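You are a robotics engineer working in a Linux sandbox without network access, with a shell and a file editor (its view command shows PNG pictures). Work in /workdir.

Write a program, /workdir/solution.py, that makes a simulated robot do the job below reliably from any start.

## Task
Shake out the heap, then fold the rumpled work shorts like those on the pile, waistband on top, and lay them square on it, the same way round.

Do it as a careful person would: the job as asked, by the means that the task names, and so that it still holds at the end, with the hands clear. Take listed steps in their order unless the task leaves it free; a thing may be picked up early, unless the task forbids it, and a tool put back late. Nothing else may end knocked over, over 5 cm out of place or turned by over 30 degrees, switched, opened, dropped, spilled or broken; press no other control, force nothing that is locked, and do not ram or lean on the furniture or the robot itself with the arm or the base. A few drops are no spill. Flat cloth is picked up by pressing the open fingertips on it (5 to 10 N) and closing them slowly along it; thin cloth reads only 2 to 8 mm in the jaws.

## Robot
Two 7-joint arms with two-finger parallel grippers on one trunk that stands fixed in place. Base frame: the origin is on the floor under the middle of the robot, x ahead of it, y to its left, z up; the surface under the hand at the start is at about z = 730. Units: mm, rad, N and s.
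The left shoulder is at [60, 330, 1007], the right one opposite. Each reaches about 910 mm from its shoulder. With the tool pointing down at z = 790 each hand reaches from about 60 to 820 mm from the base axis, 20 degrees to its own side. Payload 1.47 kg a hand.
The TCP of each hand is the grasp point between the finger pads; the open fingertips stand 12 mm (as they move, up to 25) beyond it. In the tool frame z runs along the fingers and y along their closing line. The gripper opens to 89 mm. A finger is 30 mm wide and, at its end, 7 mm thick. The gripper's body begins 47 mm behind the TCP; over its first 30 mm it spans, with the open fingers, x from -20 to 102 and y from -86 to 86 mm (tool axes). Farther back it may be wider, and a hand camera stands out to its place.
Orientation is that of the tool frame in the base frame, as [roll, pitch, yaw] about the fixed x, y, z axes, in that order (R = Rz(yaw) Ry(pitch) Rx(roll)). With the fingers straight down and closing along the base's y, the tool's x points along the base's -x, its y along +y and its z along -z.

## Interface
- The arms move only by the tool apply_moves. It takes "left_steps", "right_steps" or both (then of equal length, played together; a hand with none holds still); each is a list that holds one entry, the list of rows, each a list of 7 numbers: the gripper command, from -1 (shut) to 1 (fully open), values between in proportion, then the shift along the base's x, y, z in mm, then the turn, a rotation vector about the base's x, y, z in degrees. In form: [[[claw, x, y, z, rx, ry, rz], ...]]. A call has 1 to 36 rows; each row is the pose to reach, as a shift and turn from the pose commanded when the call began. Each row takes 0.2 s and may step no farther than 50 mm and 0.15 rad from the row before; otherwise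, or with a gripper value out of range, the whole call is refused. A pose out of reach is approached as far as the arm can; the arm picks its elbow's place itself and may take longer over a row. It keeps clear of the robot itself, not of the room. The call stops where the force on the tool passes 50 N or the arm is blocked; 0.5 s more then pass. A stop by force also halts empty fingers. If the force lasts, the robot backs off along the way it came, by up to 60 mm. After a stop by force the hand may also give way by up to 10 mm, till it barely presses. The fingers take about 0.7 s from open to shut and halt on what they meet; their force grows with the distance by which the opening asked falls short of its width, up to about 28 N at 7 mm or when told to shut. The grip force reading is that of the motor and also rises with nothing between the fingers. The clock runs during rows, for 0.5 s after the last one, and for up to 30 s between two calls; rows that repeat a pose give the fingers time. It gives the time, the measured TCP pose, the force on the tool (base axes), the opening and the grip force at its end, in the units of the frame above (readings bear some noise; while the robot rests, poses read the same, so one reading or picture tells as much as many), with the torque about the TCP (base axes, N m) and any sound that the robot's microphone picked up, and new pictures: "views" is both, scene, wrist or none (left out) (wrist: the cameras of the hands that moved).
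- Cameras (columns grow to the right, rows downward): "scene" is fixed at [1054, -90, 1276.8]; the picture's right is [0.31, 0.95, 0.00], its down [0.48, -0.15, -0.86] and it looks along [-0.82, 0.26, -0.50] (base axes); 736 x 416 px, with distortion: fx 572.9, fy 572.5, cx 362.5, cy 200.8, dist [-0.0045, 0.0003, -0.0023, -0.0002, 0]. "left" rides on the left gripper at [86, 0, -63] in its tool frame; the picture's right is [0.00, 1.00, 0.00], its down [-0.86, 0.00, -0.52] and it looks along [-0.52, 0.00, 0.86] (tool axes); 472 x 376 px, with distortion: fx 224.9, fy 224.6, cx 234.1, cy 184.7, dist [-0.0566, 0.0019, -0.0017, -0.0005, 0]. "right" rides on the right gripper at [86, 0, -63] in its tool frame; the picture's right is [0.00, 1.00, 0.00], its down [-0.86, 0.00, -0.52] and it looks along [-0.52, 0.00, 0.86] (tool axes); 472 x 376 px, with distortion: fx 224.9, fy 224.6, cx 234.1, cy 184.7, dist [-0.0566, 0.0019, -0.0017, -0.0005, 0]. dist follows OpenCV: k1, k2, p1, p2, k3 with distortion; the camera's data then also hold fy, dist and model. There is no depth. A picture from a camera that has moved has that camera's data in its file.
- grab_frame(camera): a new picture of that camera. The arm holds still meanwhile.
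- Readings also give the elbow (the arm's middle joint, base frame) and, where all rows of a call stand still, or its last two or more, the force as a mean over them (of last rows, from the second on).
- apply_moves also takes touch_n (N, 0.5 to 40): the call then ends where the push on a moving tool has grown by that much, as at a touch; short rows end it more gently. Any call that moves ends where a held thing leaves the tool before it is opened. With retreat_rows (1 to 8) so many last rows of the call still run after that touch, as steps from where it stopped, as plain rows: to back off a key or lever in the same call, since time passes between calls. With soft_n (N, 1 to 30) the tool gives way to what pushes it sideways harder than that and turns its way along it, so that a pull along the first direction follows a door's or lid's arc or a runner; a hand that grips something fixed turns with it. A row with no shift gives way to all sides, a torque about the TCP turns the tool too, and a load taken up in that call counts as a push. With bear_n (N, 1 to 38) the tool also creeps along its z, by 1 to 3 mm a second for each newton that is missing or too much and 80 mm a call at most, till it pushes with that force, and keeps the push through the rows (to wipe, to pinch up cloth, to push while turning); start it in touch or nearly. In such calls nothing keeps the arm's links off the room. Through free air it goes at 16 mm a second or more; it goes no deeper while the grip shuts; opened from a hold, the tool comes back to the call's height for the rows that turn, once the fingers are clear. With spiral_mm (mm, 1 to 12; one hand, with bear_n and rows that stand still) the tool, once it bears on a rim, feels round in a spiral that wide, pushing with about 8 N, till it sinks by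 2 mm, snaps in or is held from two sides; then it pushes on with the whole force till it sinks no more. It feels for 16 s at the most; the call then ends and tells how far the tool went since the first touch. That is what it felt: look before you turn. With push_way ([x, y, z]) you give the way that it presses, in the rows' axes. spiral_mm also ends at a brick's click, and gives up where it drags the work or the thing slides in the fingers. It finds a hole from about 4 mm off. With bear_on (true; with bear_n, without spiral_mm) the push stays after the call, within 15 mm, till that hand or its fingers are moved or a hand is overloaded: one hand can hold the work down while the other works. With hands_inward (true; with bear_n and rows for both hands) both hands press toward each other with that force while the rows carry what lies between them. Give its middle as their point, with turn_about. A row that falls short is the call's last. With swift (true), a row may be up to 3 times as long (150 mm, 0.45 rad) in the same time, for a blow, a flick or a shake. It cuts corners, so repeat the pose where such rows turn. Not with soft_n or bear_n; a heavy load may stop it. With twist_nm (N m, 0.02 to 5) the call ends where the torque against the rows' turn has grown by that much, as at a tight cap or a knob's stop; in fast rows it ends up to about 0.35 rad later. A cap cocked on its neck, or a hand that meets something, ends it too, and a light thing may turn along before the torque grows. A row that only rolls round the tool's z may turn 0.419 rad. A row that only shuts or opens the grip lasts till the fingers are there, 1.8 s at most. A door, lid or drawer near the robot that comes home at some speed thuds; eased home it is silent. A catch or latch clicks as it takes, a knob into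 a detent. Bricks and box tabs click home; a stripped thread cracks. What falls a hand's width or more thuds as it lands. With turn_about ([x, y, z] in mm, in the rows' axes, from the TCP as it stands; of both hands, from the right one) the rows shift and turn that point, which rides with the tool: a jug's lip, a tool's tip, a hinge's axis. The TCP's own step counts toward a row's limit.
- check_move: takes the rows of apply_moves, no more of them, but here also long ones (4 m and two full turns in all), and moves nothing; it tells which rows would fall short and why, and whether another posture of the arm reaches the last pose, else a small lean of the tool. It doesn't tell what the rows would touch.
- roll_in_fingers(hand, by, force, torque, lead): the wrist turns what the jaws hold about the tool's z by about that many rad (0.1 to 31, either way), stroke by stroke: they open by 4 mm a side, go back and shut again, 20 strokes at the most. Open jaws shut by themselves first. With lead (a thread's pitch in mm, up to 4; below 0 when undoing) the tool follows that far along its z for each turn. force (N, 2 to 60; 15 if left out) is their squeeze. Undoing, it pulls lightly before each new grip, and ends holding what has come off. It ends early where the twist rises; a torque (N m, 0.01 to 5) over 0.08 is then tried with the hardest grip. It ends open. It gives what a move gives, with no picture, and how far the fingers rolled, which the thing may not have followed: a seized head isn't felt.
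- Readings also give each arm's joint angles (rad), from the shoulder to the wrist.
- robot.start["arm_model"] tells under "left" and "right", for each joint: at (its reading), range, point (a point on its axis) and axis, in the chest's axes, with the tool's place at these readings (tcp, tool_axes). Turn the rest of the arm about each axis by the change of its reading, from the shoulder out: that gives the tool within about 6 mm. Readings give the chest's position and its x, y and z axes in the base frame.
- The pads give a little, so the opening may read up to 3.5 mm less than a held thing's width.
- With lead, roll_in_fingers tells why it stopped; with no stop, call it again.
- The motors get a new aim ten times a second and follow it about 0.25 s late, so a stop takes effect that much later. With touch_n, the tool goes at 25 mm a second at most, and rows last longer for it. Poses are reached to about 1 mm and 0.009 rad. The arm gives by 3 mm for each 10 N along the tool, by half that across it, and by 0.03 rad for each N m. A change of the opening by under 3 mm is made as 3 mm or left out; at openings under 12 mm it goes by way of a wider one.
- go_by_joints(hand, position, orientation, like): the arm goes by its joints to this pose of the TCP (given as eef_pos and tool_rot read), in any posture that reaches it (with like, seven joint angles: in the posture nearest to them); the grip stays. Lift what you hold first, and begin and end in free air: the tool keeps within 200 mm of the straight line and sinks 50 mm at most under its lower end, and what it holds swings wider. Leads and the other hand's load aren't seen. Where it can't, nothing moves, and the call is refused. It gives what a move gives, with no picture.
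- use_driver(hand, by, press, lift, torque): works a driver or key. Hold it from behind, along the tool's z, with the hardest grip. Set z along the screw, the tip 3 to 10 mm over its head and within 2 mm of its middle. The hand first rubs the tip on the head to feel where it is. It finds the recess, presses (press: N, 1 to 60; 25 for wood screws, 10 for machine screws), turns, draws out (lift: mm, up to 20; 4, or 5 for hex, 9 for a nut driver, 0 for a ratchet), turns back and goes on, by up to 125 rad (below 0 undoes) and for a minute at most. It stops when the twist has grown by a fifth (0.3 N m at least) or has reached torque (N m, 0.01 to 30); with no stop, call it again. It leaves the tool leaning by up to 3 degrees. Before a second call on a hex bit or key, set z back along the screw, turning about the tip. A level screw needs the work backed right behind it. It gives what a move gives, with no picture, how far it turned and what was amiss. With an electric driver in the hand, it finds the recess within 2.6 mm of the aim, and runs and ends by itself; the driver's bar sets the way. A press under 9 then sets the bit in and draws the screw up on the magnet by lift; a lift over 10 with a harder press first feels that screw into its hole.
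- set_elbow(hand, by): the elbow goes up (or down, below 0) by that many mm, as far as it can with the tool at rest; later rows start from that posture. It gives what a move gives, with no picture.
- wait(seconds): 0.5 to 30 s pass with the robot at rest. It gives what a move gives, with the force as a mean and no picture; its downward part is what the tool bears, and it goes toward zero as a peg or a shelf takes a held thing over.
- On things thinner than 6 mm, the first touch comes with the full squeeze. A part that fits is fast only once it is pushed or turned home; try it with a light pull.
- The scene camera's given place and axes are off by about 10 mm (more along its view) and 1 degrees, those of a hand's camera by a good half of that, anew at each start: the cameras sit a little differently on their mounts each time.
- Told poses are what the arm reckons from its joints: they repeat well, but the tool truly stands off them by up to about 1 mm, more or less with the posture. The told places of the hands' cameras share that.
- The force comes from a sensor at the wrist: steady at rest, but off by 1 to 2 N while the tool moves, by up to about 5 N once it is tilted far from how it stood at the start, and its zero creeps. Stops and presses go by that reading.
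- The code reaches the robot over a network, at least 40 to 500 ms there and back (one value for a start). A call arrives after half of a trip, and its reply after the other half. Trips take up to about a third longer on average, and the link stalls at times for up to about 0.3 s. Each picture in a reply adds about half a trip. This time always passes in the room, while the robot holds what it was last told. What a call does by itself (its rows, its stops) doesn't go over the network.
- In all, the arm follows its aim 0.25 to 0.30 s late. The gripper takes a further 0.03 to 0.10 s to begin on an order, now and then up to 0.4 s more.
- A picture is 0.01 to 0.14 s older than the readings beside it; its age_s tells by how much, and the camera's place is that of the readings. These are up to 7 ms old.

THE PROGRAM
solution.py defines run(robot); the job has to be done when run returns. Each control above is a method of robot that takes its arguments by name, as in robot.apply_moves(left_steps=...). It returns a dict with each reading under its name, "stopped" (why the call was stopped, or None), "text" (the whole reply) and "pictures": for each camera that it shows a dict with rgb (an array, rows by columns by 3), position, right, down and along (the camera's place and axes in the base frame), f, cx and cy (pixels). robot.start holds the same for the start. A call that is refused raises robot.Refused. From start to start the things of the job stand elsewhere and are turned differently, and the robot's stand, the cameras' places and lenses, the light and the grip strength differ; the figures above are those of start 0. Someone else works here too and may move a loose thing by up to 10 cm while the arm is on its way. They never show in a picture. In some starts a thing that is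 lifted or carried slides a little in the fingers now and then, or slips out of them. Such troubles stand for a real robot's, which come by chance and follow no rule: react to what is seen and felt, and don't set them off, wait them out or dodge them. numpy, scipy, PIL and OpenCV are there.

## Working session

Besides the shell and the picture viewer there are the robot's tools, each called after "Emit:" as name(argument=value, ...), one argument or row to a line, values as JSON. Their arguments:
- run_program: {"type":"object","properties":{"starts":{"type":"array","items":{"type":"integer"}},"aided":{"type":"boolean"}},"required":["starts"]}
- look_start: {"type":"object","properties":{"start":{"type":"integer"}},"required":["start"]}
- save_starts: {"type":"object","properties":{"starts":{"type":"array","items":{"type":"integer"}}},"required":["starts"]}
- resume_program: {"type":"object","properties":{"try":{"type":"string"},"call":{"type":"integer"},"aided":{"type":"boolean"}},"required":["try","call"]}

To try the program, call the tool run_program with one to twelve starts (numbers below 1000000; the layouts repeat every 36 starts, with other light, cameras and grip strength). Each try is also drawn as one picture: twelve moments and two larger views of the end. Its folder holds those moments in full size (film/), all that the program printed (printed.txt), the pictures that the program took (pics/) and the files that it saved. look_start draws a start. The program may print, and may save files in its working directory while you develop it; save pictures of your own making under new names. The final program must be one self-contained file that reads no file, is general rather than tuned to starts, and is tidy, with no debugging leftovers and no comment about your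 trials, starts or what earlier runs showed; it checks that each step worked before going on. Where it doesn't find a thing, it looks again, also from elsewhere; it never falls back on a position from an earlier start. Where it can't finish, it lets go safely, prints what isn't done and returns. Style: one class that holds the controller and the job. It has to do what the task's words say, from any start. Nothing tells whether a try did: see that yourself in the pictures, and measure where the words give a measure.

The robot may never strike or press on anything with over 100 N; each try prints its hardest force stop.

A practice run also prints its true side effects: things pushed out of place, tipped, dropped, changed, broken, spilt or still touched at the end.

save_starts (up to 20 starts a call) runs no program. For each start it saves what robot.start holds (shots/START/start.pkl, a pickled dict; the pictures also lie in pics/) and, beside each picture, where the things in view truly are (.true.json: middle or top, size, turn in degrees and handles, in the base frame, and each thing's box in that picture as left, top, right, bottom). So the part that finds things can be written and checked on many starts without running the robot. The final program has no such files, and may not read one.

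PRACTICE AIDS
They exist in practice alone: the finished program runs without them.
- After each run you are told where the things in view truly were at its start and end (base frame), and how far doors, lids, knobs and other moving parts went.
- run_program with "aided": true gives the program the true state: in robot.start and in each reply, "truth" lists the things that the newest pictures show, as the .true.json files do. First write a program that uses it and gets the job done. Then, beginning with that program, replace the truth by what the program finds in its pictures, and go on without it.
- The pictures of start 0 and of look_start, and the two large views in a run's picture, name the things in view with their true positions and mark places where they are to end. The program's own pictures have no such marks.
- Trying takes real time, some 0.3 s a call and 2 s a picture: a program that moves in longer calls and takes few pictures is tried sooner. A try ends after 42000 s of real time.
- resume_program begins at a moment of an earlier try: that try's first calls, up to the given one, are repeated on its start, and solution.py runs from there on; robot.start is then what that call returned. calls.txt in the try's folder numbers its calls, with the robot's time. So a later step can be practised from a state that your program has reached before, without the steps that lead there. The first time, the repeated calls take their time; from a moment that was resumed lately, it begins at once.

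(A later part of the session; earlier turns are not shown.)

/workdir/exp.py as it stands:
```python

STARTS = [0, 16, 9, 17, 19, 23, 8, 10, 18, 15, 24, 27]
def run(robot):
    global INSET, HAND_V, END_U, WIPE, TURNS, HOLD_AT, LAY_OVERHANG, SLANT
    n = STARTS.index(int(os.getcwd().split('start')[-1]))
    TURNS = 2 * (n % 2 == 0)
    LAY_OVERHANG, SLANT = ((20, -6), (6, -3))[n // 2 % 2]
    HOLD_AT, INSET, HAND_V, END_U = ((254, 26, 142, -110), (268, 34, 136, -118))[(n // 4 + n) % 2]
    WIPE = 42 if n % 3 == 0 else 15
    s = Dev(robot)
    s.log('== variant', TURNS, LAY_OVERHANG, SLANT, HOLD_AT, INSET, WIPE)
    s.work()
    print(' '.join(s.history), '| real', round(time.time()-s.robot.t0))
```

Emit:
run_program(
  starts=[0,16,9,17,19,23,8,10,18,15,24,27],
  aided=true,
)

```text
start 0: the program ran to its end; ended at 434 s after 179 calls; force stops 6, the hardest at 76 N; side effects: none; picture: runs/025_start0/film.png
truly, at the start (base frame, mm): blue work shorts middle [545.0, 196.0, 763.0], its own corners (two of the hem, then the upper outer ends) [[596.0, 187.0, 731.0], [591.0, 305.0, 731.0], [482.0, 318.0, 733.0], [456.0, 169.0, 733.0]], the middle of its top edge [528.0, 273.0, 731.0], 18% lying open
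truly, at the end (base frame, mm): blue work shorts middle [672.0, 420.0, 748.0], its own corners (two of the hem, then the upper outer ends) [[694.0, 326.0, 733.0], [776.0, 314.0, 744.0], [838.0, 391.0, 747.0], [822.0, 411.0, 747.0]], the middle of its top edge [796.0, 554.0, 737.0], 30% lying open; folded blue work shorts middle [547.0, 672.0, 766.0], turned -77.0 degrees; folded blue work shorts middle [540.0, 678.0, 750.0], turned -80.0 degrees; clothes board middle [549.0, 678.0, 736.0], turned -78.0 degrees
one one tips waist halved take | real 8624

start 16: the program ran to its end; ended at 590 s after 213 calls; force stops 0; side effects: none; picture: runs/025_start16/film.png
truly, at the start (base frame, mm): blue work shorts middle [545.0, 196.0, 763.0], its own corners (two of the hem, then the upper outer ends) [[596.0, 187.0, 731.0], [591.0, 305.0, 731.0], [482.0, 318.0, 733.0], [456.0, 169.0, 733.0]], the middle of its top edge [528.0, 273.0, 731.0], 18% lying open; folded blue work shorts middle [556.0, 700.0, 766.0], turned -89.0 degrees; clothes board middle [559.0, 705.0, 736.0], turned -90.0 degrees; folded blue work shorts middle [548.0, 697.0, 750.0], turned -92.0 degrees
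truly, at the end (base frame, mm): blue work shorts middle [554.0, 791.0, 779.0], its own corners (two of the hem, then the upper outer ends) [[666.0, 735.0, 776.0], [514.0, 567.0, 785.0], [661.0, 695.0, 793.0], [714.0, 831.0, 757.0]], the middle of its top edge [694.0, 828.0, 795.0], 36% lying open; folded blue work shorts middle [547.0, 695.0, 766.0], turned -89.0 degrees; folded blue work shorts middle [540.0, 692.0, 750.0], turned -92.0 degrees; clothes board middle [551.0, 700.0, 736.0], turned -90.0 degrees
Not done: the board is not back in its place
one one tips tips waist halved take | real 11335

start 9: the program ran to its end; ended at 349 s after 137 calls; force stops 0; side effects: none; picture: runs/025_start9/film.png
truly, at the start (base frame, mm): blue work shorts middle [534.0, 217.0, 763.0], its own corners (two of the hem, then the upper outer ends) [[511.0, 264.0, 731.0], [502.0, 151.0, 731.0], [501.0, 157.0, 761.0], [477.0, 222.0, 732.0]], the middle of its top edge [554.0, 129.0, 782.0], 20% lying open
truly, at the end (base frame, mm): blue work shorts middle [511.0, 223.0, 737.0], its own corners (two of the hem, then the upper outer ends) [[285.0, -52.0, 754.0], [267.0, 487.0, 745.0], [710.0, 426.0, 748.0], [719.0, 64.0, 753.0]], the middle of its top edge [733.0, 230.0, 732.0], 69% lying open; folded blue work shorts middle [597.0, 687.0, 766.0], turned -84.0 degrees; folded blue work shorts middle [591.0, 689.0, 750.0], turned -86.0 degrees; clothes board middle [601.0, 693.0, 736.0], turned -85.0 degrees
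Not done: time
one tips turn band one tips tips | real 9222

start 17: the program ran to its end; ended at 349 s after 132 calls; force stops 0; side effects: none; picture: runs/025_start17/film.png
truly, at the start (base frame, mm): blue work shorts middle [534.0, 217.0, 763.0], its own corners (two of the hem, then the upper outer ends) [[511.0, 264.0, 731.0], [502.0, 151.0, 731.0], [501.0, 157.0, 761.0], [477.0, 222.0, 732.0]], the middle of its top edge [554.0, 129.0, 782.0], 20% lying open
truly, at the end (base frame, mm): blue work shorts middle [523.0, 175.0, 744.0], its own corners (two of the hem, then the upper outer ends) [[291.0, 257.0, 732.0], [613.0, 403.0, 732.0], [519.0, 0.0, 746.0], [480.0, 35.0, 740.0]], the middle of its top edge [364.0, 77.0, 740.0], 53% lying open; folded blue work shorts middle [535.0, 708.0, 766.0], turned -101.0 degrees; folded blue work shorts middle [532.0, 717.0, 750.0], turned -104.0 degrees; clothes board middle [540.0, 712.0, 736.0], turned -102.0 degrees
Not done: time
one tips band waist halved one band | real 9356

start 19: the program ran to its end; ended at 437 s after 158 calls; force stops 0; side effects: none; picture: runs/025_start19/film.png
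truly, at the start (base frame, mm): blue work shorts middle [534.0, 217.0, 763.0], its own corners (two of the hem, then the upper outer ends) [[511.0, 264.0, 731.0], [502.0, 151.0, 731.0], [501.0, 157.0, 761.0], [477.0, 222.0, 732.0]], the middle of its top edge [554.0, 129.0, 782.0], 20% lying open
truly, at the end (base frame, mm): blue work shorts middle [431.0, 187.0, 740.0], its own corners (two of the hem, then the upper outer ends) [[309.0, -48.0, 736.0], [254.0, 429.0, 744.0], [627.0, 364.0, 755.0], [635.0, 31.0, 744.0]], the middle of its top edge [635.0, 183.0, 733.0], 66% lying open; folded blue work shorts middle [510.0, 682.0, 766.0], turned -94.0 degrees; folded blue work shorts middle [502.0, 687.0, 750.0], turned -97.0 degrees; clothes board middle [514.0, 687.0, 736.0], turned -95.0 degrees
Not done: time
one tips band band tips turn waist tips | real 10846

start 23: the program ran to its end; ended at 499 s after 193 calls; force stops 0; side effects: none; picture: runs/025_start23/film.png
truly, at the start (base frame, mm): blue work shorts middle [544.0, 224.0, 763.0], its own corners (two of the hem, then the upper outer ends) [[494.0, 234.0, 731.0], [499.0, 115.0, 731.0], [607.0, 102.0, 733.0], [634.0, 252.0, 733.0]], the middle of its top edge [562.0, 147.0, 731.0], 18% lying open; folded blue work shorts middle [521.0, 668.0, 766.0], turned -104.0 degrees; clothes board middle [526.0, 672.0, 736.0], turned -105.0 degrees; folded blue work shorts middle [520.0, 678.0, 750.0], turned -106.0 degrees
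truly, at the end (base frame, mm): blue work shorts middle [509.0, 702.0, 786.0], its own corners (two of the hem, then the upper outer ends) [[528.0, 538.0, 785.0], [496.0, 560.0, 776.0], [641.0, 622.0, 799.0], [638.0, 620.0, 783.0]], the middle of its top edge [691.0, 782.0, 787.0], 31% lying open; folded blue work shorts middle [515.0, 663.0, 766.0], turned -105.0 degrees; folded blue work shorts middle [516.0, 674.0, 750.0], turned -107.0 degrees; clothes board middle [521.0, 667.0, 736.0], turned -106.0 degrees
one tips waist halved take | real 8236

start 8: the program ran to its end; ended at 366 s after 131 calls; force stops 0; side effects: none; picture: runs/025_start8/film.png
truly, at the start (base frame, mm): blue work shorts middle [545.0, 196.0, 763.0], its own corners (two of the hem, then the upper outer ends) [[596.0, 187.0, 731.0], [591.0, 305.0, 731.0], [482.0, 318.0, 733.0], [456.0, 169.0, 733.0]], the middle of its top edge [528.0, 274.0, 731.0], 18% lying open; folded blue work shorts middle [508.0, 689.0, 766.0], turned -97.0 degrees; clothes board middle [512.0, 694.0, 736.0], turned -98.0 degrees; folded blue work shorts middle [501.0, 697.0, 750.0], turned -99.0 degrees
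truly, at the end (base frame, mm): blue work shorts middle [473.0, 193.0, 737.0], its own corners (two of the hem, then the upper outer ends) [[339.0, -44.0, 746.0], [269.0, 473.0, 747.0], [691.0, 359.0, 746.0], [657.0, -10.0, 750.0]], the middle of its top edge [686.0, 174.0, 732.0], 67% lying open; folded blue work shorts middle [508.0, 689.0, 766.0], turned -97.0 degrees; folded blue work shorts middle [501.0, 697.0, 750.0], turned -99.0 degrees; clothes board middle [512.0, 694.0, 736.0], turned -98.0 degrees
Not done: time
one one tips tips turn tips tips | real 9913

start 10: the program ran to its end; ended at 480 s after 159 calls; force stops 0; side effects: none; picture: runs/025_start10/film.png
truly, at the start (base frame, mm): blue work shorts middle [533.0, 217.0, 763.0], its own corners (two of the hem, then the upper outer ends) [[511.0, 264.0, 731.0], [502.0, 151.0, 731.0], [501.0, 158.0, 761.0], [476.0, 222.0, 732.0]], the middle of its top edge [554.0, 130.0, 782.0], 20% lying open; folded blue work shorts middle [516.0, 607.0, 766.0], turned -90.0 degrees; folded blue work shorts middle [508.0, 605.0, 750.0], turned -92.0 degrees; clothes board middle [520.0, 612.0, 736.0], turned -91.0 degrees
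truly, at the end (base frame, mm): blue work shorts middle [496.0, 646.0, 786.0], its own corners (two of the hem, then the upper outer ends) [[552.0, 508.0, 791.0], [500.0, 505.0, 788.0], [635.0, 623.0, 809.0], [652.0, 608.0, 777.0]], the middle of its top edge [647.0, 778.0, 771.0], 30% lying open; folded blue work shorts middle [512.0, 602.0, 766.0], turned -90.0 degrees; folded blue work shorts middle [504.0, 601.0, 750.0], turned -93.0 degrees; clothes board middle [516.0, 608.0, 736.0], turned -91.0 degrees
one tips waist halved take | real 8735

start 18: the program ran to its end; ended at 579 s after 221 calls; force stops 1, the hardest at 50 N; side effects: none; picture: runs/025_start18/film.png
truly, at the start (base frame, mm): blue work shorts middle [533.0, 217.0, 763.0], its own corners (two of the hem, then the upper outer ends) [[511.0, 264.0, 731.0], [502.0, 151.0, 731.0], [501.0, 158.0, 761.0], [476.0, 222.0, 732.0]], the middle of its top edge [554.0, 130.0, 782.0], 20% lying open; folded blue work shorts middle [502.0, 653.0, 766.0], turned -83.0 degrees; folded blue work shorts middle [495.0, 655.0, 750.0], turned -85.0 degrees; clothes board middle [505.0, 659.0, 736.0], turned -84.0 degrees
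truly, at the end (base frame, mm): blue work shorts middle [482.0, 670.0, 785.0], its own corners (two of the hem, then the upper outer ends) [[539.0, 554.0, 779.0], [564.0, 515.0, 782.0], [636.0, 632.0, 771.0], [609.0, 678.0, 808.0]], the middle of its top edge [614.0, 814.0, 776.0], 32% lying open; folded blue work shorts middle [500.0, 650.0, 766.0], turned -83.0 degrees; folded blue work shorts middle [494.0, 652.0, 750.0], turned -86.0 degrees; clothes board middle [504.0, 656.0, 736.0], turned -84.0 degrees
one tips band one tips tips waist halved take | real 11705

start 15: the program ran to its end; ended at 417 s after 166 calls; force stops 1, the hardest at 50 N; side effects: none; picture: runs/025_start15/film.png
truly, at the start (base frame, mm): blue work shorts middle [545.0, 224.0, 763.0], its own corners (two of the hem, then the upper outer ends) [[494.0, 233.0, 731.0], [499.0, 115.0, 731.0], [608.0, 102.0, 733.0], [634.0, 251.0, 733.0]], the middle of its top edge [562.0, 147.0, 731.0], 18% lying open; folded blue work shorts middle [572.0, 633.0, 766.0], turned -77.0 degrees; folded blue work shorts middle [566.0, 639.0, 750.0], turned -79.0 degrees; clothes board middle [574.0, 639.0, 736.0], turned -78.0 degrees
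truly, at the end (base frame, mm): blue work shorts middle [488.0, 18.0, 734.0], its own corners (two of the hem, then the upper outer ends) [[242.0, -93.0, 723.0], [253.0, -106.0, 668.0], [716.0, -48.0, 752.0], [710.0, -30.0, 736.0]], the middle of its top edge [735.0, 125.0, 749.0], 49% lying open; folded blue work shorts middle [563.0, 631.0, 766.0], turned -78.0 degrees; folded blue work shorts middle [558.0, 636.0, 750.0], turned -80.0 degrees; clothes board middle [566.0, 637.0, 736.0], turned -79.0 degrees
Not done: time
one tips band band tips waist halved band | real 9552

start 24: the program ran to its end; ended at 409 s after 154 calls; force stops 0; side effects: none; picture: runs/025_start24/film.png
truly, at the start (base frame, mm): blue work shorts middle [545.0, 196.0, 763.0], its own corners (two of the hem, then the upper outer ends) [[596.0, 187.0, 731.0], [591.0, 305.0, 731.0], [482.0, 318.0, 733.0], [456.0, 169.0, 733.0]], the middle of its top edge [528.0, 274.0, 731.0], 18% lying open; folded blue work shorts middle [578.0, 675.0, 766.0], turned -71.0 degrees; folded blue work shorts middle [566.0, 684.0, 750.0], turned -74.0 degrees; clothes board middle [580.0, 681.0, 736.0], turned -72.0 degrees
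truly, at the end (base frame, mm): blue work shorts middle [463.0, 184.0, 738.0], its own corners (two of the hem, then the upper outer ends) [[366.0, -24.0, 734.0], [275.0, 493.0, 743.0], [694.0, 305.0, 757.0], [594.0, -15.0, 751.0]], the middle of its top edge [655.0, 127.0, 731.0], 65% lying open; folded blue work shorts middle [570.0, 672.0, 766.0], turned -72.0 degrees; folded blue work shorts middle [558.0, 680.0, 750.0], turned -74.0 degrees; clothes board middle [572.0, 678.0, 736.0], turned -73.0 degrees
Not done: time
one one tips tips band band tips | real 10115

start 27: the program ran to its end; ended at 667 s after 238 calls; force stops 0; side effects: pile board was pushed out of place; picture: runs/025_start27/film.png
truly, at the start (base frame, mm): blue work shorts middle [545.0, 196.0, 763.0], its own corners (two of the hem, then the upper outer ends) [[596.0, 187.0, 731.0], [591.0, 305.0, 731.0], [482.0, 318.0, 733.0], [456.0, 169.0, 733.0]], the middle of its top edge [528.0, 273.0, 731.0], 18% lying open; folded blue work shorts middle [569.0, 637.0, 766.0], turned -102.0 degrees; clothes board middle [574.0, 641.0, 736.0], turned -104.0 degrees; folded blue work shorts middle [567.0, 647.0, 750.0], turned -105.0 degrees
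truly, at the end (base frame, mm): blue work shorts middle [440.0, 471.0, 784.0], its own corners (two of the hem, then the upper outer ends) [[461.0, 320.0, 789.0], [420.0, 287.0, 783.0], [595.0, 398.0, 801.0], [601.0, 415.0, 780.0]], the middle of its top edge [629.0, 571.0, 780.0], 32% lying open; folded blue work shorts middle [455.0, 427.0, 766.0], turned -101.0 degrees; folded blue work shorts middle [452.0, 436.0, 750.0], turned -103.0 degrees; clothes board middle [460.0, 431.0, 736.0], turned -102.0 degrees
Not done: the board is not back in its place
one one tips tips waist halved take | real 11383
```

```bash
cd /workdir && ls && wc -l core.py dev.py exp.py && ls runs | tail -14
```

```text
__pycache__
body.py
calib.py
core.py
dev.py
ed.py
exp.py
fake.py
fin.py
geo.py
kin.py
lib0.py
mk.sh
mont.py
off.py
pics
runs
shots
solution.py
start0
tmp
tops.py
 1141 core.py
  130 dev.py
   13 exp.py
 1284 total
023_start9
024_start24
025_start0
025_start10
025_start15
025_start16
025_start17
025_start18
025_start19
025_start23
025_start24
025_start27
025_start8
025_start9
```

```bash
cd /workdir && sed -n 1,420p core.py
```

```text
"""Shakes out a heap of shorts, folds them like those on the pile and lays them on it."""
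import cv2
import numpy as np
from scipy import ndimage
from scipy.optimize import least_squares
from scipy.spatial.transform import Rotation

HANDS = ("left", "right")
SIDES = (("left", 1), ("right", -1))
CRAMPED = {"left": 240.0, "right": 340.0}     # least mm from shoulder to wrist; nearer, the elbow swings out
DOWN = np.diag([1.0, -1.0, -1.0])
CELL = 2.0                                    # mm per cell of the map of the table
MAP_X, MAP_Y = np.arange(140, 1020, CELL), np.arange(-260, 1000, CELL)
GRID = np.stack(np.meshgrid(MAP_X, MAP_Y, indexing="ij"), -1)
OPEN, SHUT = 1.0, -1.0
TABLE_NEAR = 225.0
BOARD_HALF, BOARD_TOP, PILE_TOP = 180.0, 12.0, 44.0
HOLD_AT, HOLD_WIDTH = 254.0, 268.0            # mm from the waist's edge to the grips at the cross fold; width there
OVERHANG = 24.0                               # mm that the side seams must stand over the table's edge there
LAY_OVERHANG, SLANT = 20.0, -6.0              # the spread shorts lie aslant, with their side seam along that edge
NEAR_SPOT = np.array([450.0, 425.0, -12.0])   # where both hands reach the pile
ROUNDS = 36
INSET, HAND_V, END_U, WIPE, TURNS = 24, 142, -110, 15, 2
# Outlines in mm. HALF and FLAT: x from the waist's edge (0) to the hems, y from the centre line.
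HALF = np.array([(0, 0), (0, 190), (-40, 191), (-70, 205), (-150, 240), (-270, 278), (-370, 293), (-470, 297),
                 (-470, 75), (-268, 0)], float) * [1, -1]
FLAT = np.vstack([HALF[1:], HALF[-2:0:-1] * [1, -1]])
# PACKET: from the middle of folded shorts, x toward the waistband and y toward the centre fold.
PACKET = np.array([(135, 153), (133, -35), (93, -37), (64, -53), (64, -129), (52, -131), (52, -146), (-25, -142),
                   (-105, -129), (-133, -116), (-133, 153)], float)


class Unfinished(Exception):
    """The job can't be finished."""


class Slipped(Exception):
    """The cloth has left a hand that carried it."""


def unit(v):
    v = np.asarray(v, float)
    return v / max(np.linalg.norm(v), 1e-9)


def heading(v):
    return float(np.degrees(np.arctan2(v[1], v[0])))


def toward(angle):
    return np.array([np.cos(np.radians(angle)), np.sin(np.radians(angle))])


def wrap(angle, period=360.0):
    return (angle + period / 2) % period - period / 2


def cells(points):
    """Row and column in the map of points on the table."""
    return (np.asarray(points, float)[..., :2] - GRID[0, 0]) / CELL


def fill(polygon):
    mask = np.zeros(GRID.shape[:2], np.uint8)
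    cv2.fillPoly(mask, [np.round(cells(polygon)[:, ::-1] * 16).astype(np.int32)], 1, shift=4)
    return mask > 0


def outline(mask):
    rims = cv2.findContours(mask.astype(np.uint8), cv2.RETR_EXTERNAL, cv2.CHAIN_APPROX_NONE)[0]
    return max(rims, key=len)[:, 0, ::-1] * CELL + GRID[0, 0]


def placed(points, place):
    """Points of an outline on the table; place is [x, y, turn in degrees]."""
    c, s = toward(place[2])
    return np.asarray(points, float) @ [[c, s], [-s, c]] + place[:2]


def spaced(polygon, step):
    polygon = np.vstack([polygon, polygon[:1]])
    way = np.r_[0, np.cumsum(np.linalg.norm(np.diff(polygon, axis=0), axis=1))]
    return np.column_stack([np.interp(np.arange(0, way[-1], step), way, c) for c in polygon.T])


def distance_to(mask):
    """A function that gives how far points lie outside a silhouette (below 0 inside)."""
    field = (ndimage.distance_transform_edt(~mask) - ndimage.distance_transform_edt(mask)) * CELL
    field -= np.sign(field) * CELL / 2
    return lambda points: ndimage.map_coordinates(field, cells(np.atleast_2d(points)).T, order=1, mode="nearest")


def fit(shape, mask, turns, edge=-np.inf):
    """Lays an outline on a silhouette; returns its place and how far its points on the table lie outside."""
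    points, distance, middle = spaced(shape, 10), distance_to(mask), GRID[mask].mean(0)
    tries = []
    for turn in turns:
        place = np.r_[middle - placed(points.mean(0), [0, 0, turn]), turn]
        for _ in range(3):
            kept = points[placed(points, place)[:, 1] > edge + 12]
            result = least_squares(lambda p: distance(placed(kept, p)), place,
                                   loss="cauchy", f_scale=5, x_scale=[1, 1, 0.25])
            place = result.x
        tries.append(result)
    best = min(tries, key=lambda result: result.cost)
    return best.x, best.fun


def smooth_rim(mask, step=4.0):
    """Evenly spaced points counter-clockwise round a silhouette."""
    rim = ndimage.gaussian_filter1d(outline(mask), 1.5, axis=0, mode="wrap")
    if cv2.contourArea(rim.astype(np.float32), True) < 0:
        rim = rim[::-1]
    return spaced(rim, step)


def bends(rim, reach=7):
    """How sharply a rim turns at each point (degrees, convex above 0), and the way out there."""
    before, after = rim - np.roll(rim, reach, 0), np.roll(rim, -reach, 0) - rim
    first = np.degrees(np.arctan2(before[:, 1], before[:, 0]))
    turn = wrap(np.degrees(np.arctan2(after[:, 1], after[:, 0])) - first)
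    return turn, toward(first + turn / 2 - 90).T


def way_through(mask, a, b):
    """The length of the shortest way between two points that stays in a silhouette, with one bend at the most."""
    distance = distance_to(mask)
    via = np.vstack([a, smooth_rim(mask, 10)])
    parts = np.linspace(0, 1, 30)[:, None, None]
    ways = np.concatenate([end + (via - end) * parts for end in (a, b)])
    outside = distance(ways.reshape(-1, 2)).reshape(-1, len(via)).max(0)
    lengths = np.linalg.norm(via - a, axis=1) + np.linalg.norm(via - b, axis=1)
    return lengths[np.argmin(lengths + 10 * np.maximum(outside, 8))]


class ShortsFolder:
    def __init__(self, robot):
        self.robot = robot
        self.reading = robot.start
        self.model = robot.start["arm_model"]
        self.shoulder = {h: np.add(self.model[h]["point"][0], robot.start["chest position"]) for h in HANDS}
        self.table = 730.0
        self.edge = None
        self.mount = {h: np.zeros(6) for h in HANDS}
        self.pose = {h: np.r_[self.measured(h), OPEN] for h in HANDS}
        self.pile = None
        self.pile_rim = None
        self.home = None
        self.pictures = []
        self.holding = set()
        self.released = []
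        self.history = []

    # ---- Motion. A pose is [x, y, z, yaw, lean x, lean y, grip], its angles in degrees. ----

    @staticmethod
    def rotation(pose):
        lean = Rotation.from_rotvec([-pose[5], pose[4], 0], degrees=True).inv()
        return (lean * Rotation.from_euler("z", pose[3], degrees=True)).as_matrix() @ DOWN

    def measured(self, hand):
        place = np.array(self.reading[hand + "_eef_pos"], float)
        axes = Rotation.from_euler("xyz", self.reading[hand + "_tool_rot"]).as_matrix()
        lean = unit(axes[:2, 2]) * np.degrees(np.arccos(np.clip(-axes[2, 2], -1, 1)))
        upright = self.rotation(np.r_[place, 0, lean]).T @ axes
        roll = np.degrees(self.reading[hand + "_joint angles"][6]) * (1 if hand == "left" else -1)
        guess = heading(place - self.shoulder[hand]) + roll
        return np.r_[place, guess + wrap(-heading(upright[:, 0]) - guess), lean]

    def wrist_of(self, hand, pose):
        along = self.rotation(pose)[:, 2]
        out = unit(np.r_[(pose[:3] - self.shoulder[hand])[:2], 0])
        return pose[:3] - 247 * along - 76 * unit(np.cross(np.cross(out, [0, 0, 1]), along))

    def stretch_of(self, hand, pose):
        return np.linalg.norm(self.wrist_of(hand, pose) - self.shoulder[hand])

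    def clearance(self, poses):
        """The least gap between the two arms, each taken as a chain of balls."""
        balls = []
        for hand, pose in poses.items():
            shoulder, wrist, axes = self.shoulder[hand], self.wrist_of(hand, pose), self.rotation(pose)
            span, way = min(np.linalg.norm(wrist - shoulder), 648), unit(wrist - shoulder)
            ahead = (298 ** 2 - 351 ** 2 + span ** 2) / (2 * span)
            elbow = shoulder + ahead * way + np.sqrt(298 ** 2 - ahead ** 2) * unit([0, 0, 1] - way[2] * way)
            chain = np.vstack([np.linspace(a, b, 6) for a, b in (
                (shoulder, elbow), (elbow, wrist), (pose[:3] - 247 * axes[:, 2], pose[:3] - 120 * axes[:, 2]))])
            hand_balls = pose[:3] + np.array([(0, 45, -65), (0, -45, -65), (100, 0, -75)]) @ axes.T
            balls.append((np.vstack([chain, hand_balls]), np.r_[np.full(len(chain), 50), 38, 38, 38]))
        (a, size_a), (b, size_b) = balls
        return (np.linalg.norm(a[:, None] - b, axis=2) - size_a[:, None] - size_b).min()

    def at(self, hand, place, yaw=None, grip=None, way=None):
        """A pose that leans (along way, else along the arm) no more than the arm needs to reach it with ease."""
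        now = self.pose[hand]
        pose = np.r_[place, now[3] if yaw is None else yaw, 0, 0, now[6] if grip is None else grip]
        out = unit((pose[:3] - self.shoulder[hand])[:2]) if way is None else way
        options = []
        for lean in np.arange(-30, 1, 2.0) if self.stretch_of(hand, pose) < CRAMPED[hand] else np.arange(0, 92, 2.0):
            pose[4:6] = lean * out
            span = self.stretch_of(hand, pose)
            options.append((max(span - 615, 0) + max(CRAMPED[hand] - span, 0) + 0.3 * abs(lean), lean))
        pose[4:6] = min(options)[1] * out
        return pose

    def play(self, rows, **options):
        """Plays rows {hand: pose} in one call. Returns False if the call was stopped."""
        steps = {}
        for hand in rows[0]:
            start, back = self.pose[hand], self.rotation(self.pose[hand]).T
            steps[hand + "_steps"] = [[
                [float(np.clip(pose[6], -1, 1)), *(pose[:3] - start[:3]).tolist(),
                 *Rotation.from_matrix(self.rotation(pose) @ back).as_rotvec(degrees=True).tolist()]
                for pose in (row[hand] for row in rows)]]
        self.reading = self.robot.apply_moves(**steps, **options)
        stopped, text = self.reading["stopped"], self.reading["text"]
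        for hand, pose in rows[-1].items():
            self.pose[hand], real = pose.copy(), self.measured(hand)
            if stopped or "out of reach" in text or "bear_n" in options or np.linalg.norm(real[:3] - pose[:3]) > 8:
                self.pose[hand][:6] = real
        if "right" in rows[0] and self.reading["right_elbow"][1] < -440:
            self.reading = dict(self.robot.set_elbow(hand="right", by=300), pictures=self.reading.get("pictures"))
        self.holding = {h for h in self.holding if self.pose[h][6] == SHUT}
        lost = {h for h in self.holding if not self.holds(h) or f"({h} hand): the held thing left" in text}
        if lost:
            self.holding -= lost
            raise Slipped
        return not stopped

    def move(self, *legs, step=48.0, views="none", **options):
        """Goes through legs {hand: pose, "rows": least number of rows} on straight lines."""
        turn = 25.0 if options.get("swift") else 8.0
        now, rows = {h: self.pose[h] for h in HANDS if any(h in leg for leg in legs)}, []
        for leg in legs:
            change = {h: leg.get(h, now[h]) - now[h] for h in now}
            count = max(max(np.linalg.norm(d[:3]) / step, (abs(d[3]) + np.linalg.norm(d[4:6])) / turn)
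                        for d in change.values())
            count = max(int(np.ceil(count - 1e-6)), leg.get("rows", 1))
            rows += [{h: now[h] + change[h] * (i + 1) / count for h in now} for i in range(count - 1)]
            now = {h: leg.get(h, now[h]) for h in now}
            rows.append(now)
        if len(rows) <= 36:
            return self.play(rows, views=views, **options)
        return self.play(rows[:36], views="none", **options) and self.move(*rows[36:], step=step, views=views, **options)

    def shifted(self, hand, by=(0, 0, 0), grip=None):
        pose = self.pose[hand].copy()
        pose[:3] += by
        if grip is not None:
            pose[6] = grip
        return pose

    def rest_pose(self, hand):
        return self.at(hand, [480, 480, 1100] if hand == "left" else [480, -260, 1050], 0, OPEN)

    def straighten(self, hand):
        """Brings the elbow into the upright plane of the arm."""
        pose = self.pose[hand]
        side = 1 if hand == "left" else -1
        bearing = heading(pose[:3] - self.shoulder[hand])
        like = list(self.reading[hand + "_joint angles"])
        if abs(like[2]) < 0.35:
            return
        like[0], like[2], like[4] = -side * np.radians(bearing), 0.0, 0.0
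        like[6] = side * np.radians(pose[3] - bearing)
        try:
            self.reading = self.robot.go_by_joints(
                hand=hand, position=pose[:3].tolist(), like=[float(q) for q in like],
                orientation=Rotation.from_matrix(self.rotation(pose)).as_euler("xyz").tolist())
        except self.robot.Refused:
            return
        self.pose[hand][:6] = self.measured(hand)

    def rest(self):
        self.move({h: self.rest_pose(h) for h in HANDS})
        for hand in HANDS:
            self.straighten(hand)

    # ---- Cameras ----

    def eye(self, place, yaw=0.0, lean=(25, 0)):
        """The pose that puts the hand's camera at this place."""
        pose = np.r_[place, yaw, lean, OPEN]
        pose[:3] -= self.rotation(pose) @ [86, 0, -63]
        return pose

    def look(self, **poses):
        self.move(poses, {"rows": 2}, views="wrist")
        pictures = self.reading.get("pictures") or {}
        return {h: dict(pictures[h] if h in pictures else self.robot.grab_frame(camera=h)["pictures"][h], hand=h)
                for h in poses}

    def frame(self, picture, mount=None):
        """The camera's true place and axes."""
        mount = self.mount[picture["hand"]] if mount is None else mount
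        axes = np.column_stack([picture["right"], picture["down"], picture["along"]])
        return picture["position"] + axes @ mount[:3], axes @ Rotation.from_rotvec(mount[3:] / 1000).as_matrix()

    def project(self, picture, points):
        place, axes = self.frame(picture)
        local = (points - place) @ axes
        x, y = np.moveaxis(local[..., :2] / np.maximum(local[..., 2:], 1), -1, 0)
        k1, k2, p1, p2, k3 = picture["dist"]
        r2 = np.minimum(x * x + y * y, 4)
        gain = 1 + r2 * (k1 + r2 * (k2 + r2 * k3))
        u = picture["f"] * (x * gain + 2 * p1 * x * y + p2 * (r2 + 2 * x * x)) + picture["cx"]
        v = picture["fy"] * (y * gain + p1 * (r2 + 2 * y * y) + 2 * p2 * x * y) + picture["cy"]
        return u.astype(np.float32), v.astype(np.float32)

    @staticmethod
    def clear_of_fingers(picture):
        height, width = picture["rgb"].shape[:2]
        mask = np.zeros((height, width), np.uint8)
        mask[2:int(0.53 * height), 2:-2] = 255
        mask[2:int(0.86 * height), int(0.39 * width):int(0.61 * width)] = 255
        return mask

    def calibrate(self, pictures):
        """Finds how a camera sits on its mount from features seen in several of its pictures.

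        Returns the places of those features."""
        sift, found = cv2.SIFT_create(contrastThreshold=0.008), []
        for pic in pictures:
            grey = cv2.createCLAHE(2.0, (4, 4)).apply(cv2.cvtColor(pic["rgb"], cv2.COLOR_RGB2GRAY))
            keys, marks = sift.detectAndCompute(grey, self.clear_of_fingers(pic))
            if len(keys) < 2:
                return np.zeros((0, 3))
            lens = np.array([[pic["f"], 0, pic["cx"]], [0, pic["fy"], pic["cy"]], [0, 0, 1]])
            flat = cv2.undistortPoints(np.array([[k.pt] for k in keys]), lens, np.array(pic["dist"], float))
            found.append((np.c_[flat[:, 0], np.ones(len(keys))], marks))
        pairs = np.array([(i, j, *found[i][0][a.queryIdx], *found[j][0][a.trainIdx])
                          for i in range(len(found)) for j in range(i)
                          for a, b in cv2.BFMatcher().knnMatch(found[i][1], found[j][1], k=2)
                          if a.distance < 0.8 * b.distance])
        if len(pairs) < 20:
            return np.zeros((0, 3))

        def cross(mount, pairs):
            places, axes = map(np.array, zip(*(self.frame(pic, mount) for pic in pictures)))
            i, j = pairs[:, :2].astype(int).T
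            a, b = np.einsum("nij,nj->ni", axes[i], pairs[:, 2:5]), np.einsum("nij,nj->ni", axes[j], pairs[:, 5:])
            normal, base = np.cross(a, b), places[j] - places[i]
            size = (normal ** 2).sum(1) + 1e-12
            far_a, far_b = ((np.cross(base, d) * normal).sum(1) / size for d in (b, a))
            miss = (base * normal).sum(1) / np.sqrt(size) / np.hypot(far_a, far_b) * pictures[0]["f"]
            return miss, places[i] + a * far_a[:, None], np.minimum(far_a, far_b)

        mount = np.zeros(6)
        for limit in (12, 3, 1.2):
            miss, points, far = cross(mount, pairs)
            good = (abs(miss) < limit) & (far > 150) & (points[:, 2] > -100)
            mount = least_squares(lambda m: np.r_[cross(m, pairs[good])[0], m / 20], mount,
                                  loss="cauchy", f_scale=limit / 3).x
        self.mount[pictures[0]["hand"]] = mount
        return cross(mount, pairs[good])[1]

    def top_view(self, picture, height):
        """The picture's colours on a level plane over the map, and where it shows them."""
        u, v = self.project(picture, np.dstack([GRID, np.full(GRID.shape[:2], height)]))
        colour = cv2.remap(picture["rgb"].astype(np.float32), u, v, cv2.INTER_LINEAR)
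        return colour, cv2.remap(self.clear_of_fingers(picture), u, v, cv2.INTER_NEAREST) > 0

    @staticmethod
    def blueness(colour):
        return np.log((colour[..., 2] + 6) / (colour[..., 0] + 6))

    def cloth_map(self, pictures, height, skip_pile=True):
        """The cells in which every picture that shows them shows cloth."""
        least = np.full(GRID.shape[:2], np.inf)
        for pic in pictures:
            colour, shown = self.top_view(pic, height)
            if skip_pile:
                place = self.frame(pic)[0]
                shadow = np.vstack([place[:2] + (self.pile_rim - place[:2]) * (place[2] - height) / (place[2] - z)
                                    for z in (self.table + 10, self.table + 48)])
                hull = cv2.convexHull(shadow.astype(np.float32))[:, 0]
                shown &= ~ndimage.binary_dilation(fill(hull), iterations=3)
            value = self.blueness(cv2.GaussianBlur(colour, (0, 0), 0.8)) - self.blue_level(pic)
            least = np.where(shown, np.minimum(least, value), least)
        return ndimage.binary_opening(np.isfinite(least) & (least > 0), iterations=2)

    def blue_level(self, picture):
        """The blueness that parts the cloth from the wood in this picture."""
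        colour, shown = self.top_view(picture, self.table)
        values = self.blueness(colour)[shown & (GRID[..., 0] > 240) & (GRID[..., 1] > -60)]
        wood, cloth = np.percentile(values, [10, 99])
        for _ in range(3):
            middle = (wood + cloth) / 2
            wood, cloth = np.median(values[values <= middle]), np.median(values[values >= middle])
        return wood + max(0.6 * (cloth - wood), 0.4)

    @staticmethod
    def blobs(mask, least=4000):
        labels, count = ndimage.label(mask)
        parts = [labels == i + 1 for i in range(count)]
        parts = [ndimage.binary_fill_holes(p) for p in parts if p.sum() * CELL ** 2 > least]
        return sorted(parts, key=np.sum, reverse=True)

    def get_bearings(self):
        """Calibrates both hand cameras and finds the table's height and the pile."""
        self.move({h: self.at(h, [self.pose[h][0], 400 if h == "left" else -180, 1080]) for h in HANDS})
        self.rest()
        views = [self.look(left=self.eye(*a), right=self.eye(*b)) for a, b in (
            (([560, 620, 1180], 0, (25, 0)), ([560, -20, 1180], 20, (18, 15))),
            (([540, 640, 1100], 60, (20, 5)), ([540, -20, 1100], 80, (10, 25))),
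            (([620, 440, 1150], -60, (10, -10)), ([580, -20, 1130], -30, (12, 5))),
            (([700, 520, 1100], 0, (0, 5)), ([680, -80, 1100], 20, (-5, 20))),
            (([580, 380, 1200], -10, (35, 5)), ([580, -150, 1150], 30, (25, 30))))]
        points = np.vstack([self.calibrate([v[h] for v in views]) for h in HANDS])
        near = points[(points[:, 0] > 260) & (points[:, 1] > -50) & (abs(points[:, 2] - self.table) < 25), 2]
        if len(near) >= 5:
            likeliest = max(near, key=lambda z: (abs(near - z) < 3).sum())
            self.table = float(np.median(near[abs(near - likeliest) < 4]))
        self.rest()
        self.find_pile()
        self.home = self.pile.copy()

    def view_pile(self, middle, height):
        """The silhouette of the pile, which is looked for round middle and then farther off."""
        for shift in ((0, 0), (0, 120), (0, -120)):
```

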